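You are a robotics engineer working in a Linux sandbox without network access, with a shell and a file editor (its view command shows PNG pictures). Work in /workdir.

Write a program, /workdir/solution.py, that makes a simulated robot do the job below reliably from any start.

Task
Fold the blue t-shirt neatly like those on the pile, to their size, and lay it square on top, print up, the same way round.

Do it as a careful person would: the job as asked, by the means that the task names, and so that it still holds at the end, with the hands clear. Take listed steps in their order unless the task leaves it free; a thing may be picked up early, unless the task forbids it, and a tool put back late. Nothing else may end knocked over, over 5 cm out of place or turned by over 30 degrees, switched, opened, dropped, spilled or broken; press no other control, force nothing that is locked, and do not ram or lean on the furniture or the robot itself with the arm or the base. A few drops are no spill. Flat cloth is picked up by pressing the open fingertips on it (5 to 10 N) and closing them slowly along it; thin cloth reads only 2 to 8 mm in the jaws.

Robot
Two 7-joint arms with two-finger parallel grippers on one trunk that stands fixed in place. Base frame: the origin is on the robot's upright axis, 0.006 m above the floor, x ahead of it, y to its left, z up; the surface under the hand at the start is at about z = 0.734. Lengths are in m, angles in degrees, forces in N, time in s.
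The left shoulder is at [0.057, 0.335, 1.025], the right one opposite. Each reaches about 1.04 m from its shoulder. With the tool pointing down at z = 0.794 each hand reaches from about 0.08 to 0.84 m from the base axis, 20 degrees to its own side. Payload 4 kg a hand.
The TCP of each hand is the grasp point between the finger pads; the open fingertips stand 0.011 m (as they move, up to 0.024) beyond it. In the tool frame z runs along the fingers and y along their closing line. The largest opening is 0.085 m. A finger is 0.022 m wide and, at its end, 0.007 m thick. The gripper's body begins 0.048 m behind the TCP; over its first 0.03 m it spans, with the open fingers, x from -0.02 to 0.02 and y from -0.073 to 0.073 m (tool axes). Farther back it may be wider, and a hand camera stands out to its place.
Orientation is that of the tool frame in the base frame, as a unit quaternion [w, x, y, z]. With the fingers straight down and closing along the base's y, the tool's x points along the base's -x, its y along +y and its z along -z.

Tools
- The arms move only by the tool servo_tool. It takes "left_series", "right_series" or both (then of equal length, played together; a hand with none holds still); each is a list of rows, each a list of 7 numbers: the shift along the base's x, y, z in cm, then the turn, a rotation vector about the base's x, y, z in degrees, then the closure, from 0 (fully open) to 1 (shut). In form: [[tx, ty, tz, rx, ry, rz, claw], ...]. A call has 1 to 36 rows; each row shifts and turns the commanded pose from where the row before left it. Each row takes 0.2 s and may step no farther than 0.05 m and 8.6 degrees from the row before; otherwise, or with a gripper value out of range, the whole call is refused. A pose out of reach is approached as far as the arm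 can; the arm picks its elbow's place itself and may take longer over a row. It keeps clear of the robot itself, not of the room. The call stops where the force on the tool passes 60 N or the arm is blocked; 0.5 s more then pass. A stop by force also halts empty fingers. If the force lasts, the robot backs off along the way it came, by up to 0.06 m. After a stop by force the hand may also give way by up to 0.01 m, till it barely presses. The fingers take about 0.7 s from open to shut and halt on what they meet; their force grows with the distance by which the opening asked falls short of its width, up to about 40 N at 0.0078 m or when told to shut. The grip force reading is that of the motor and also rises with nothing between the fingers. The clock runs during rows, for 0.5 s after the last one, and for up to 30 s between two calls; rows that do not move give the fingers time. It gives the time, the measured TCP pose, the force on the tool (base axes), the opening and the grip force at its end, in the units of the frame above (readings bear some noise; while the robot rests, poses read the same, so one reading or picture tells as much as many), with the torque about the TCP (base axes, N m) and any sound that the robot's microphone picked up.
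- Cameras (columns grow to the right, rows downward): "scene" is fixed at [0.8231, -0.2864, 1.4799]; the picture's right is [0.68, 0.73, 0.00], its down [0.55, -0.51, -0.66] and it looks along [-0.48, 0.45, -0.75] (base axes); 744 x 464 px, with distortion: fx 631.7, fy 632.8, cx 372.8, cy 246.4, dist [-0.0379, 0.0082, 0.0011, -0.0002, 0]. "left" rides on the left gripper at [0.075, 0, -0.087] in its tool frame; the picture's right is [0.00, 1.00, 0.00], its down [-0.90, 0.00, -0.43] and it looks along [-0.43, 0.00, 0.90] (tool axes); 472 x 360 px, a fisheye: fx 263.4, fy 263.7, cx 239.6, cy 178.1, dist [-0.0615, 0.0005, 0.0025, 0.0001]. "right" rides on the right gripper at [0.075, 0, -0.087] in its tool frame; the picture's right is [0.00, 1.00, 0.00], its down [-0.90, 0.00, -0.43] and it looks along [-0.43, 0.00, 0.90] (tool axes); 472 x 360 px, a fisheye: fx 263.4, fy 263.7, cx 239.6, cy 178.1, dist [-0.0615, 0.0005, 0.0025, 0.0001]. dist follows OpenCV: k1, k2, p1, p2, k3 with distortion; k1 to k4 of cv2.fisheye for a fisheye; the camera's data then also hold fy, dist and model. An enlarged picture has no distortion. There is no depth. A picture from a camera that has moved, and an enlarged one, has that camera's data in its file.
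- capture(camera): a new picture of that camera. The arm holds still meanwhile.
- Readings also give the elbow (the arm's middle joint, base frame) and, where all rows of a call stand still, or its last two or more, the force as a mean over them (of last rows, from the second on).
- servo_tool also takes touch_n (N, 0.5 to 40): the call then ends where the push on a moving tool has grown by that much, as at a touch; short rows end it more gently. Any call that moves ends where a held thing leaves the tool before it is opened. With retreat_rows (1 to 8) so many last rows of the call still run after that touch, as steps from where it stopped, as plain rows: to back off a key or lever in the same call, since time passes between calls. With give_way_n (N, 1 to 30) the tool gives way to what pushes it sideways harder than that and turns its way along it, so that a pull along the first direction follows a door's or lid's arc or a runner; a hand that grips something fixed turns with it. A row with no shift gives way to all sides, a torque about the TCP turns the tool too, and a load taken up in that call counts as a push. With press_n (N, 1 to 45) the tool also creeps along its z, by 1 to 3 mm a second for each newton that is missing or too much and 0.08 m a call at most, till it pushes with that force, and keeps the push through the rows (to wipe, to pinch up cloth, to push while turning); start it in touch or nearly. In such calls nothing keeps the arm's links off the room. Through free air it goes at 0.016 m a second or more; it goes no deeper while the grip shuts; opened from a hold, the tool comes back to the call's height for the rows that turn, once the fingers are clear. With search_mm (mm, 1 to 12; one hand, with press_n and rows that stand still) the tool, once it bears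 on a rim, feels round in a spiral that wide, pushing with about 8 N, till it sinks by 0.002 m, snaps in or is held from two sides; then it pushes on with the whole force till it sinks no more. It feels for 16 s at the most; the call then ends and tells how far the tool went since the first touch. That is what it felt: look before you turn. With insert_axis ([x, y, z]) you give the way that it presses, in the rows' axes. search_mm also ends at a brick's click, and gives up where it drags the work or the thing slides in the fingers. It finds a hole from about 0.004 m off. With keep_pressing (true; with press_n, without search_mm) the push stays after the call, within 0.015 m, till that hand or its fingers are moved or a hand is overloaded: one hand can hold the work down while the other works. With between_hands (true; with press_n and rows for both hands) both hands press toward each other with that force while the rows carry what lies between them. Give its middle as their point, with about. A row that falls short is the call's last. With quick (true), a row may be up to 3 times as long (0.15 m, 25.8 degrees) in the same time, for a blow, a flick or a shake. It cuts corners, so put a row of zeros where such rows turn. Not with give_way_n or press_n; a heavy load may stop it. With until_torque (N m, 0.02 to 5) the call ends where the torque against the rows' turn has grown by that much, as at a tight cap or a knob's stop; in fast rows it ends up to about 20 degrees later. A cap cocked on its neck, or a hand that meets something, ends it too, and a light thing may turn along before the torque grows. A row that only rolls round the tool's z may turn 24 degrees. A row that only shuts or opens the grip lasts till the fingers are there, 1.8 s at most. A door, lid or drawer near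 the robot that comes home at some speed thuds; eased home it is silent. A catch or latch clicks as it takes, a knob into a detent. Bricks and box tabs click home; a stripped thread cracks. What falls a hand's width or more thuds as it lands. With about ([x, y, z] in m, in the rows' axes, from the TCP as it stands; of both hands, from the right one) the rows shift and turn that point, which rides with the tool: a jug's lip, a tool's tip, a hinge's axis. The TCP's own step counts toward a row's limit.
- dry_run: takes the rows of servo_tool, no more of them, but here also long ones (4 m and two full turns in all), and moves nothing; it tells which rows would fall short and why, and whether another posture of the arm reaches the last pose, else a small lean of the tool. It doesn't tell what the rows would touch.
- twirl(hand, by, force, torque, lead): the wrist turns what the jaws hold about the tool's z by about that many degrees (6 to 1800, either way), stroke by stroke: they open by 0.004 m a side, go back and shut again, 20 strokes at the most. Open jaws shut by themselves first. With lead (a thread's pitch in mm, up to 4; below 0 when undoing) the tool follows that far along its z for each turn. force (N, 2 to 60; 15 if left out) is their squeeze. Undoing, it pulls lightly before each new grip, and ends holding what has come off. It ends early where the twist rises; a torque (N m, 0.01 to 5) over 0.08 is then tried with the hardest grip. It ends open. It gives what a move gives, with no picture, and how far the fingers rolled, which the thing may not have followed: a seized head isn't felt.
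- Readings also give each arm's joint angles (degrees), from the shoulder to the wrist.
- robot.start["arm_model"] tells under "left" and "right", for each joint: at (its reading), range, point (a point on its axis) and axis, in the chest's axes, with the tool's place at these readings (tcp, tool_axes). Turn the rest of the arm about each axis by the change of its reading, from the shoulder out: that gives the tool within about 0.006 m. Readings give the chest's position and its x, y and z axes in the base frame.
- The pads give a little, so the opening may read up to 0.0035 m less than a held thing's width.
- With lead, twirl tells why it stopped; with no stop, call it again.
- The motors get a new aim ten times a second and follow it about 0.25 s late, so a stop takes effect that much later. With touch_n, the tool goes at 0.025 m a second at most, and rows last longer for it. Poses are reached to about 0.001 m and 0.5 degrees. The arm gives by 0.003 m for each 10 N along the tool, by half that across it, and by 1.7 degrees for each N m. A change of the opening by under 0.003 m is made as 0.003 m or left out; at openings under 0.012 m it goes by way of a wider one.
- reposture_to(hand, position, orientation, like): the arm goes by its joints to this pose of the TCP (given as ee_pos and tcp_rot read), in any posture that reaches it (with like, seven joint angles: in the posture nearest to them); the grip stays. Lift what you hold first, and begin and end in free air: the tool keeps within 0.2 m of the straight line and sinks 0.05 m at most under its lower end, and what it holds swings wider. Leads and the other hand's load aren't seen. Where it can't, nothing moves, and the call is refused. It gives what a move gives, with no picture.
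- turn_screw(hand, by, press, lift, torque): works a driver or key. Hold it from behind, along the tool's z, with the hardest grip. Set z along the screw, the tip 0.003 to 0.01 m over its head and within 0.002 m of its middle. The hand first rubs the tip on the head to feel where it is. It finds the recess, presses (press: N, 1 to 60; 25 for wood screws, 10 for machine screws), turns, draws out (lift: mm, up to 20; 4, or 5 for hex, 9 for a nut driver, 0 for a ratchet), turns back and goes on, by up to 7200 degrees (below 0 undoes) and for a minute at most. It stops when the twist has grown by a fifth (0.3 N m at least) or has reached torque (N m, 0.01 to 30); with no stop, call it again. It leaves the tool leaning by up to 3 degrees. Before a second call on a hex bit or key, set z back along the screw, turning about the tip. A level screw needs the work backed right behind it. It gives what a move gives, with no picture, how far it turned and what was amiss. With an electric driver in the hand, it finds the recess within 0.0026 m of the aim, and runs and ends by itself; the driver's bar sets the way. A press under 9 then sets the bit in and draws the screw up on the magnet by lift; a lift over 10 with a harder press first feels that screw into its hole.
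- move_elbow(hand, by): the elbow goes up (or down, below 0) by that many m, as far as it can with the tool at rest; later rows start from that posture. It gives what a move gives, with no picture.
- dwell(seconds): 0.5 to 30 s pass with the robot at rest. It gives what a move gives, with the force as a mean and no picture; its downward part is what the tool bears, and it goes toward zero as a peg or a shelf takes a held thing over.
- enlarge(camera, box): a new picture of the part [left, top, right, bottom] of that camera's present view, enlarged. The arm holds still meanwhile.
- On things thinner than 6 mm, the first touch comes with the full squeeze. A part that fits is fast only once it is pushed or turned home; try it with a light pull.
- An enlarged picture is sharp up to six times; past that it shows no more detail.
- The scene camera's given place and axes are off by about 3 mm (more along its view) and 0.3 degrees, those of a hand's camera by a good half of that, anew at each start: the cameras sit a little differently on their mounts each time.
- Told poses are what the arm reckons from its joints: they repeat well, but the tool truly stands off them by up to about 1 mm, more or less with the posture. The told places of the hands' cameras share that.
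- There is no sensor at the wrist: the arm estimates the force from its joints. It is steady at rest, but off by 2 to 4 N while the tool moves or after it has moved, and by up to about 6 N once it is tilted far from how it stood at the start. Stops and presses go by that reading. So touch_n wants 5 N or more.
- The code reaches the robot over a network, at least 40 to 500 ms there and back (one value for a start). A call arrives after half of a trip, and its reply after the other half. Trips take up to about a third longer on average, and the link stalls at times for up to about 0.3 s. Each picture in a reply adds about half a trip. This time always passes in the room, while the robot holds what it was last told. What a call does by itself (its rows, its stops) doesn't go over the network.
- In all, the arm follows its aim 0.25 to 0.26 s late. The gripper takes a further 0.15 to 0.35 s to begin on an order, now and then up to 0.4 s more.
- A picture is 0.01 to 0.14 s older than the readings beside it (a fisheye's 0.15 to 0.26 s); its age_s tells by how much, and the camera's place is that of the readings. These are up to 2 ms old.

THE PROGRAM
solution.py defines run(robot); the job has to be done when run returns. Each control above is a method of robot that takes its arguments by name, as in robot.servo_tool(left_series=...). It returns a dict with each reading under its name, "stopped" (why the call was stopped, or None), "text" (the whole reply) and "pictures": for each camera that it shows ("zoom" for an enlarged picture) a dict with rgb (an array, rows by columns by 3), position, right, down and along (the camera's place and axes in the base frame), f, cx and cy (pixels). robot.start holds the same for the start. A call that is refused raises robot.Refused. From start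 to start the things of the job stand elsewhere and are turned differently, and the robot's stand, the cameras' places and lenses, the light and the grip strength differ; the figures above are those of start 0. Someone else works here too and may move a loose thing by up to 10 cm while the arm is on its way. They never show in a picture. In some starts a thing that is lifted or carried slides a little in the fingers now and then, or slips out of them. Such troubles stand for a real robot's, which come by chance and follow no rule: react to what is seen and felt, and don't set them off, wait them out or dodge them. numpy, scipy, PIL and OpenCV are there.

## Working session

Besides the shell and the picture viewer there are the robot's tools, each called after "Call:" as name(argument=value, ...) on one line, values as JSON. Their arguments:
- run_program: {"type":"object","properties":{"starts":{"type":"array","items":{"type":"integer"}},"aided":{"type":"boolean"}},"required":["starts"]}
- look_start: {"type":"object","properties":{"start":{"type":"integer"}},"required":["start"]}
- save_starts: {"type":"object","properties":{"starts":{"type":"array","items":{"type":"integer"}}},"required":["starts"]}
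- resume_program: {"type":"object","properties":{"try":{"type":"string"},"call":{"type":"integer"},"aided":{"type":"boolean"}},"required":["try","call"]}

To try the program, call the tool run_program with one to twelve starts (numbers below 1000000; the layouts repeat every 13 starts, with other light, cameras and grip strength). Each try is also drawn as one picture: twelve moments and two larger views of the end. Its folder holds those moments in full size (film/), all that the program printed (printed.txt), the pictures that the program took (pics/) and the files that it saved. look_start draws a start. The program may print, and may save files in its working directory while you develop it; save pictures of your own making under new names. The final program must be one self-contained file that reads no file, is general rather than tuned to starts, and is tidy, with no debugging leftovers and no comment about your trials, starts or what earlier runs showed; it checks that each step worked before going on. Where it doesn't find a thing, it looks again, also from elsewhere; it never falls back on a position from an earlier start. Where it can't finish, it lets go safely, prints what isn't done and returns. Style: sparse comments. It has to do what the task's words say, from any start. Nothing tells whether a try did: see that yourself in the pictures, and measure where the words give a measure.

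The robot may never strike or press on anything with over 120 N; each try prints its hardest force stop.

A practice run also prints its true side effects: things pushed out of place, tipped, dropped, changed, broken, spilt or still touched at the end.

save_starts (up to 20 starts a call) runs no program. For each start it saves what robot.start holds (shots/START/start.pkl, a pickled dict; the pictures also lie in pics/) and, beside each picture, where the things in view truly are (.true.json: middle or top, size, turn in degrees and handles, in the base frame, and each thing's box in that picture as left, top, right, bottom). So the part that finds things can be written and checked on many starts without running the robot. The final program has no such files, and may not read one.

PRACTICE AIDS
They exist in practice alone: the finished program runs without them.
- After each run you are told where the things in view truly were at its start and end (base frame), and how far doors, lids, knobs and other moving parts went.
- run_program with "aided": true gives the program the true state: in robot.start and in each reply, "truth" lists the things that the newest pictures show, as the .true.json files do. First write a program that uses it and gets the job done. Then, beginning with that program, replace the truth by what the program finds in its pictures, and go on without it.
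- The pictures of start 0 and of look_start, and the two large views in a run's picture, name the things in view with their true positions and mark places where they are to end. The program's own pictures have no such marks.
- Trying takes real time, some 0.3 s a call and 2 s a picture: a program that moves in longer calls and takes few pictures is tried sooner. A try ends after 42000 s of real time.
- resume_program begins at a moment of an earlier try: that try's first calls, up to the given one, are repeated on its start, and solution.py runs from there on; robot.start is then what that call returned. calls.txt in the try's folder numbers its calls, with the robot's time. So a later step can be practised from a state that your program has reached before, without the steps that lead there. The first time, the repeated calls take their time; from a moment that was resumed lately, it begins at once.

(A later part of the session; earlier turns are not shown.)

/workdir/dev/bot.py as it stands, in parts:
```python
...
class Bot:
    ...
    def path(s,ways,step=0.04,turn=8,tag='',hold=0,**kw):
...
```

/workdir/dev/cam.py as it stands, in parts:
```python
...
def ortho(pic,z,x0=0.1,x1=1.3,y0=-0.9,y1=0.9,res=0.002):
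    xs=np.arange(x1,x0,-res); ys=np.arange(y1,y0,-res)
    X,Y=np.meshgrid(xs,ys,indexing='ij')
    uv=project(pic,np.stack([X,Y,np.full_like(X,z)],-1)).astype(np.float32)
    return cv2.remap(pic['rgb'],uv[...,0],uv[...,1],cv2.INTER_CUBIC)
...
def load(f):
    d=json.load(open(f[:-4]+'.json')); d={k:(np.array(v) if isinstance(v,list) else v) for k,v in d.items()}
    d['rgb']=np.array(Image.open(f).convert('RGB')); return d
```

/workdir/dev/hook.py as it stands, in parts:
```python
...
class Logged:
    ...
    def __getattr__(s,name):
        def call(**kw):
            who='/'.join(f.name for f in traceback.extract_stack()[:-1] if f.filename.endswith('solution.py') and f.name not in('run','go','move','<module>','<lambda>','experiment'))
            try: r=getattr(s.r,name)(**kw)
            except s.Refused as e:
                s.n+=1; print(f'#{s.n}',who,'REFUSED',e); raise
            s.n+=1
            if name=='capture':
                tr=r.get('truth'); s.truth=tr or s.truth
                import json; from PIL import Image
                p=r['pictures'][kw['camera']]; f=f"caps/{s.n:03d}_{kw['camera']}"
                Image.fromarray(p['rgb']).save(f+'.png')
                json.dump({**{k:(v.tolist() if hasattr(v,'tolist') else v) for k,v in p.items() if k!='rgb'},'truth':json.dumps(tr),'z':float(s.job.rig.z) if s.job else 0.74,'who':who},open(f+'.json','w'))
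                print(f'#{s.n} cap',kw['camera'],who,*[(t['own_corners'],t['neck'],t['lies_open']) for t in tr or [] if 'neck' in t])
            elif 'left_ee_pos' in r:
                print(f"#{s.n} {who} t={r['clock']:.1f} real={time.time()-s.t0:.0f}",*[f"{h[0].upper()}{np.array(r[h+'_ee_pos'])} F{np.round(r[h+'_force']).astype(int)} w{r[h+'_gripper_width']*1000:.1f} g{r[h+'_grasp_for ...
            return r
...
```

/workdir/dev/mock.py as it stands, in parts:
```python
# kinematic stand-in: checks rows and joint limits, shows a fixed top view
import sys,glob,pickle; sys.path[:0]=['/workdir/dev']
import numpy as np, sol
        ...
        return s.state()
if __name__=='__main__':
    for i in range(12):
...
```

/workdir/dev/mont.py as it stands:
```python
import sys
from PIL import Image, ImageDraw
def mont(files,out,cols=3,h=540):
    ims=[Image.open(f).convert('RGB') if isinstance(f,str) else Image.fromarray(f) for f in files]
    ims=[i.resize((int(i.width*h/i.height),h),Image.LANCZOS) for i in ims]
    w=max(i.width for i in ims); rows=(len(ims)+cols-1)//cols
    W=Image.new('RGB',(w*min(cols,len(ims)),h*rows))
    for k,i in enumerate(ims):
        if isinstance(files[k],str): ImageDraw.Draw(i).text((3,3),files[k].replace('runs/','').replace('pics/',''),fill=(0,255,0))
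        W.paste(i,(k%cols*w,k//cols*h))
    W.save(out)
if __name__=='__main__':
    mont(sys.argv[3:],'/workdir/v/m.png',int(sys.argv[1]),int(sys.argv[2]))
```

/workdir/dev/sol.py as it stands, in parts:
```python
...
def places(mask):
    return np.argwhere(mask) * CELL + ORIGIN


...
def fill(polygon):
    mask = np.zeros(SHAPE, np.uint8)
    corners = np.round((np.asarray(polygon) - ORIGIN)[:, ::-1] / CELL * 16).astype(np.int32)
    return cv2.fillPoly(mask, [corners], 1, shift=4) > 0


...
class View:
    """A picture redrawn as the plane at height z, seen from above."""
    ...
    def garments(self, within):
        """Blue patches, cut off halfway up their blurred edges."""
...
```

```bash
cd /workdir && cat runs/007_start1/log.txt | cut -c1-220 && tail -5 runs/007_start7/log.txt | cut -c1-250 && cat > dev/top.py <<'E'
# top.py cols size  files... : top views around the shirt with true keypoints
import sys,json; sys.path.insert(0,'/workdir/dev')
import numpy as np, cv2
from cam import *; from mont import mont
def top(f,half=0.36,res=0.0015,c=None,gain=True,dz=0.005):
    p=load(f); tr=[t for t in json.loads(p['truth']) or [] if 'neck' in t] if 'truth' in p else []
    if c is None:
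        if tr: c=np.mean(tr[0]['own_corners'],0)[:2]
        else:
            import sol
            v=sol.View(p,p['z']+dz); box=sol.fill([[0.2,-0.6],[1,-0.6],[1,0.7],[0.2,0.7]]); g=v.garments(box); c=sol.places(g[0]).mean(0) if g else np.array([0.6,0])
    k=dict(x0=c[0]-half,x1=c[0]+half,y0=c[1]-half,y1=c[1]+half,res=res)
    im=ortho(p,p['z']+dz,**k)
    if gain:
        b=(im[...,2].astype(int)-im[...,0]>8); m=np.median(im[...,2][b]) if b.any() else 100
        im=np.clip(255*(im/255.)**(np.log(150/255)/np.log(max(m,10)/255)),0,255).astype(np.uint8)
    for x in np.arange(np.ceil(k['x0']*10)/10,k['x1'],0.1): r=int((k['x1']-x)/res); im[r,:10]=(255,0,0); cv2.putText(im,f'{x:.1f}',(10,r+4),0,0.4,(255,0,0))
    for y in np.arange(np.ceil(k['y0']*10)/10,k['y1'],0.1): q=min(int((k['y1']-y)/res),im.shape[1]-1); im[-10:,q]=(255,0,0); cv2.putText(im,f'{y:.1f}',(q-10,im.shape[0]-12),0,0.4,(255,0,0))
    for t in tr:
        for n,q in zip(['H0','H1','S0','S1','N'],t['own_corners']+[t['neck']]):
            u=(int((k['y1']-q[1])/res),int((k['x1']-q[0])/res)); cv2.circle(im,u,2,(255,0,0),-1); cv2.putText(im,n,(u[0]+3,u[1]),0,0.4,(0,160,0))
    cv2.putText(im,f.split('runs/')[-1].replace('caps/','')[:-4],(40,12),0,0.45,(200,0,0))
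    return im
if __name__=='__main__':
    import os
    half=float(os.environ.get('H',0.36)); h=int(sys.argv[2])
    mont([top(f,half,2*half/h,dz=float(os.environ.get('DZ',0.005))) for f in sys.argv[3:]],'/workdir/v/m.png',int(sys.argv[1]),h)
E
python3 dev/top.py 4 450 $(for i in 0 1 2 3 4 5 6 8 9 10 11; do ls runs/007_start$i/caps/*left.png | tail -1; done)
```

```text
#1 survey/reposture t=9.5 real=5 R[ 0.38  -0.2    1.269] F[0 1 2] w85.3 g0 e-0.37 
#2 survey/reposture t=19.1 real=11 L[0.38 0.2  1.27] F[ 2 -1 -1] w85.3 g0 e-0.37 
#3 survey t=20.2 real=12 e-0.37 
#4 cap left survey/view ([[0.459, -0.025, 0.749], [0.426, 0.033, 0.749], [0.405, 0.069, 0.753], [0.506, -0.093, 0.748]], [0.443, 0.097, 0.749], 0.24)
#5 cap right survey/view ([[0.459, -0.025, 0.749], [0.426, 0.033, 0.749], [0.405, 0.069, 0.753], [0.506, -0.093, 0.748]], [0.443, 0.097, 0.749], 0.24)
#6 survey/feel_table t=23.9 real=16 L[0.516 0.23  0.796] F[0 1 1] w43.2 g0 e-0.37 
#7 survey/feel_table t=27.2 real=18 L[0.516 0.23  0.77 ] F[1 0 4] w43.2 g0 e-0.37 stopped in row 14 (left hand): the force on the tool changed by as much as was asked; the commanded pose now lies on the row's line, as fa
#8 survey/feel_table t=29.4 real=19 L[0.516 0.23  0.77 ] F[1 1 6] w43.2 g0 e-0.37 
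#9 survey/feel_table t=30.7 real=20 L[0.516 0.23  0.889] F[-1  2  0] w43.2 g0 e-0.37 
#10 survey/park t=32.3 real=21 L[0.379 0.15  1.268] F[ 1 -1  0] w85.3 g0 R[ 0.38  -0.2    1.269] F[-1  1  3] w85.3 g0 e-0.37 
0.748 [0.36  0.044]
#11 cap left draw_out/shirt/view ([[0.459, -0.025, 0.749], [0.426, 0.033, 0.749], [0.405, 0.069, 0.753], [0.506, -0.093, 0.748]], [0.443, 0.097, 0.749], 0.24)
#12 draw_out t=34.1 real=23 R[ 0.36 -0.37  1.25] F[-2  1  1] w85.3 g0 e-0.41 
#13 draw_out/pinch t=36.2 real=25 L[0.41  0.111 0.908] F[0 0 1] w42.4 g0 e-0.41 
#14 draw_out/pinch t=39.5 real=57 L[0.411 0.111 0.772] F[1 1 1] w4.1 g6 e-0.41 
#15 draw_out t=42.6 real=107 L[ 0.511 -0.121  1.354] F[-1 -1 -2] w4.1 g5 e-0.41 
#16 draw_out t=44.5 real=138 L[ 0.516 -0.123  1.38 ] F[ 3 -4 -9] w4.1 g5 e-0.40 
#17 draw_out t=48.4 real=197 L[0.536 0.319 0.815] F[1 0 0] w4.1 g6 e-0.40 
#18 cap right draw_out/shirt/view ([[0.54, -0.147, 0.757], [0.516, -0.086, 0.751], [0.552, 0.16, 0.75], [0.595, 0.042, 0.759]], [0.545, 0.291, 0.781], 0.38)
#19 draw_out/pinch t=51.6 real=242 R[ 0.54  -0.136  0.91 ] F[-1  0  0] w42.9 g0 e-0.22 
#20 draw_out/pinch t=55.6 real=317 R[ 0.541 -0.136  0.774] F[-2  2  2] w4.9 g5 e-0.19 
span 0.47258062466972867
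#21 draw_out t=58.6 real=366 L[0.443 0.281 1.205] F[ 0 -1  1] w4.1 g6 R[ 0.429 -0.195  1.192] F[-2  2  0] w4.9 g4 e-0.30 
#22 cap scene draw_out/view ([[0.428, -0.208, 1.181], [0.4, -0.068, 0.93], [0.448, 0.248, 0.986], [0.482, 0.068, 0.983]], [0.45, 0.256, 1.167], 0.2)
#23 draw_out t=61.2 real=403 L[0.444 0.278 1.254] F[ 0  0 -1] w4.1 g6 R[ 0.426 -0.197  1.255] F[-1  1  1] w4.9 g4 e-0.32 
#24 draw_out t=64.8 real=455 L[0.729 0.266 0.785] F[0 0 0] w4.1 g5 R[ 0.711 -0.206  0.786] F[-1  2  0] w4.9 g4 e-0.23 
#25 draw_out/release t=67.7 real=480 L[0.729 0.266 0.911] F[2 1 2] w34.0 g0 R[ 0.71  -0.206  0.91 ] F[-1  0  2] w33.5 g0 e-0.24 
#26 draw_out/park t=71.1 real=482 L[0.38  0.149 1.271] F[ 1 -1  0] w85.3 g0 R[ 0.38  -0.201  1.27 ] F[-1  0  2] w84.8 g0 e-0.39 
#27 cap left draw_out/shirt/view ([[0.726, -0.215, 0.762], [0.471, -0.083, 0.749], [0.551, 0.25, 0.749], [0.589, 0.05, 0.749]], [0.717, 0.243, 0.749], 0.6)
#28 cap right draw_out/shirt/view ([[0.726, -0.215, 0.762], [0.471, -0.083, 0.749], [0.551, 0.25, 0.749], [0.589, 0.05, 0.749]], [0.717, 0.243, 0.749], 0.6)
    rig.go([Q(0.08, 0.36), Q(0.08, 0.48)] * 3, 0.7)
    ~~~~~~^^^^^^^^^^^^^^^^^^^^^^^^^^^^^^^^^^^^^^^^^
  File "solution.py", line 372, in go
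    raise Failure(trouble)
<run_path>.Failure: stopped in row 6 (right hand): the arm was blocked; the commanded pose is now the measured one
```

View /workdir/v/m.png

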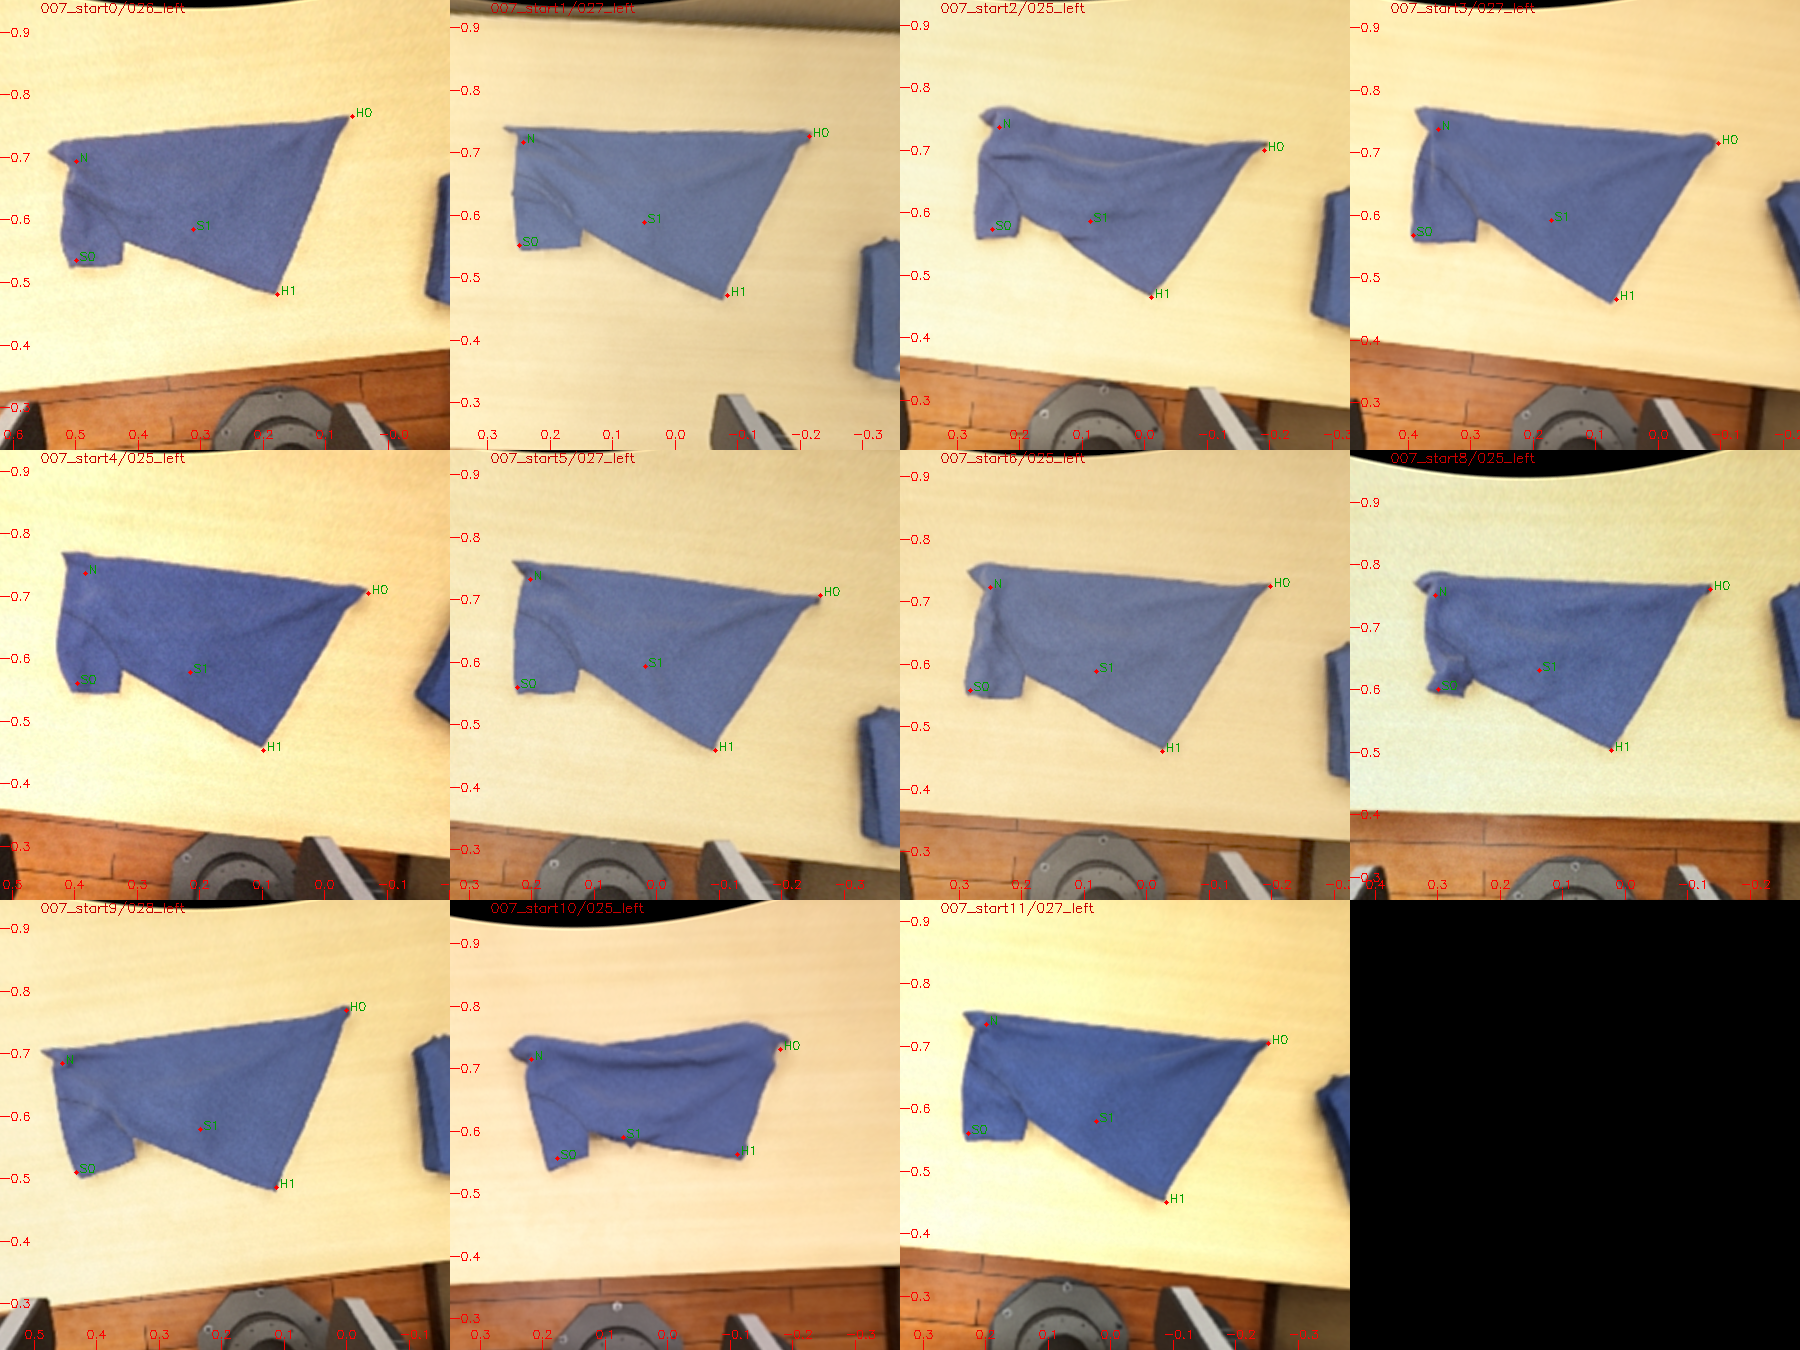

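```bash
cd /workdir && grep '^#2[0-3]' runs/007_start7/log.txt | cut -c1-250; grep -h pinch runs/007_start{0,3,6,9,2,5}/log.txt | cut -c1-100; H=0.28 python3 dev/top.py 2 800 runs/007_start11/caps/027_left.png runs/007_start5/caps/027_left.png; python3 -c "
import sys; sys.path.insert(0,'dev')
from mont import mont; import glob
mont([glob.glob(f'runs/007_start{i}/caps/*scene.png')[0] for i in (1,2,3,5,7,11)],'v/n.png',3,380)"
```

```text
#20 draw_out/pinch t=60.1 real=359 R[0.631 0.037 0.764] F[-1 -2  2] w4.8 g12 e-0.12 
#21 draw_out t=62.5 real=407 L[0.557 0.413 1.159] F[1 2 1] w3.6 g45 R[ 0.518 -0.034  1.184] F[0 1 0] w4.8 g11 e-0.23 
#22 cap scene draw_out/view ([[0.521, -0.054, 1.159], [0.516, 0.055, 0.932], [0.549, 0.392, 0.942], [0.583, 0.182, 0.985]], [0.562, 0.401, 1.127], 0.17)
#23 draw_out t=65.2 real=447 L[0.541 0.417 1.217] F[-4 -4  8] w3.6 g44 R[ 0.541 -0.02   1.05 ] F[ -2   1 -11] w4.8 g12 e-0.19 stopped in row 6 (right hand): the arm was blocked; the commanded pose is now the measured one
#13 draw_out/pinch t=40.1 real=27 L[0.677 0.24  0.896] F[0 0 0] w42.9 g0 e-0.40 
#14 draw_out/pinch t=49.5 real=159 L[0.676 0.24  0.76 ] F[-1  0  2] w3.5 g40 e-0.40 
#18 draw_out/pinch t=60.6 real=374 R[0.559 0.134 0.897] F[1 0 0] w42.9 g0 e-0.10 
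#19 draw_out/pinch t=77.8 real=627 R[0.559 0.134 0.761] F[ 0 -1  3] w4.1 g13 e-0.09 
#13 draw_out/pinch t=36.6 real=25 L[0.611 0.142 0.909] F[1 0 0] w42.3 g0 e-0.40 
#14 draw_out/pinch t=45.6 real=144 L[0.611 0.142 0.772] F[0 1 2] w3.6 g26 e-0.40 
#19 draw_out/pinch t=57.5 real=362 R[0.529 0.018 0.909] F[0 0 0] w42.3 g0 e-0.16 
#20 draw_out/pinch t=66.7 real=514 R[0.529 0.019 0.772] F[ 1 -1  4] w3.1 g26 e-0.14 
#13 draw_out/pinch t=36.9 real=25 L[ 0.617 -0.001  0.899] F[-1  0  1] w42.4 g0 e-0.41 
#14 draw_out/pinch t=49.6 real=197 L[ 0.616 -0.001  0.764] F[-1 -1  2] w3.2 g38 e-0.41 
#18 draw_out/pinch t=60.0 real=393 R[ 0.541 -0.092  0.903] F[2 1 1] w42.4 g0 e-0.20 
#19 draw_out/pinch t=68.8 real=529 R[ 0.541 -0.092  0.766] F[ 1 -1  4] w3.6 g27 e-0.17 
#13 draw_out/pinch t=32.3 real=22 L[0.536 0.27  0.904] F[ 0 -1 -2] w42.5 g0 e-0.40 
#14 draw_out/pinch t=40.9 real=134 L[0.535 0.269 0.768] F[-2 -1  1] w4.5 g6 e-0.40 
#19 draw_out/pinch t=53.1 real=357 R[0.629 0.055 0.909] F[1 0 0] w42.8 g0 e-0.14 
#20 draw_out/pinch t=62.1 real=517 R[0.629 0.056 0.771] F[ 1 -1  2] w3.5 g23 e-0.12 
#13 draw_out/pinch t=37.8 real=25 L[0.611 0.107 0.898] F[-1 -2 -2] w43.2 g0 e-0.41 
#14 draw_out/pinch t=41.6 real=61 L[0.611 0.107 0.767] F[ 1 -3 -1] w4.0 g33 e-0.41 
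#18 draw_out/pinch t=50.3 real=218 R[ 0.543 -0.058  0.902] F[0 0 0] w42.4 g0 e-0.18 
#19 draw_out/pinch t=54.0 real=293 R[ 0.543 -0.058  0.766] F[0 0 0] w3.6 g26 e-0.15 
#13 draw_out/pinch t=35.9 real=24 L[0.511 0.132 0.902] F[0 1 0] w42.0 g0 e-0.41 
#14 draw_out/pinch t=38.7 real=45 L[0.511 0.131 0.766] F[ 1  1 -1] w4.4 g5 e-0.41 
#19 draw_out/pinch t=50.4 real=232 R[ 0.561 -0.171  0.903] F[-2 -1  1] w42.4 g0 e-0.19 
#20 draw_out/pinch t=53.1 real=280 R[ 0.56  -0.173  0.767] F[-2  2  3] w4.8 g4 e-0.17 
```

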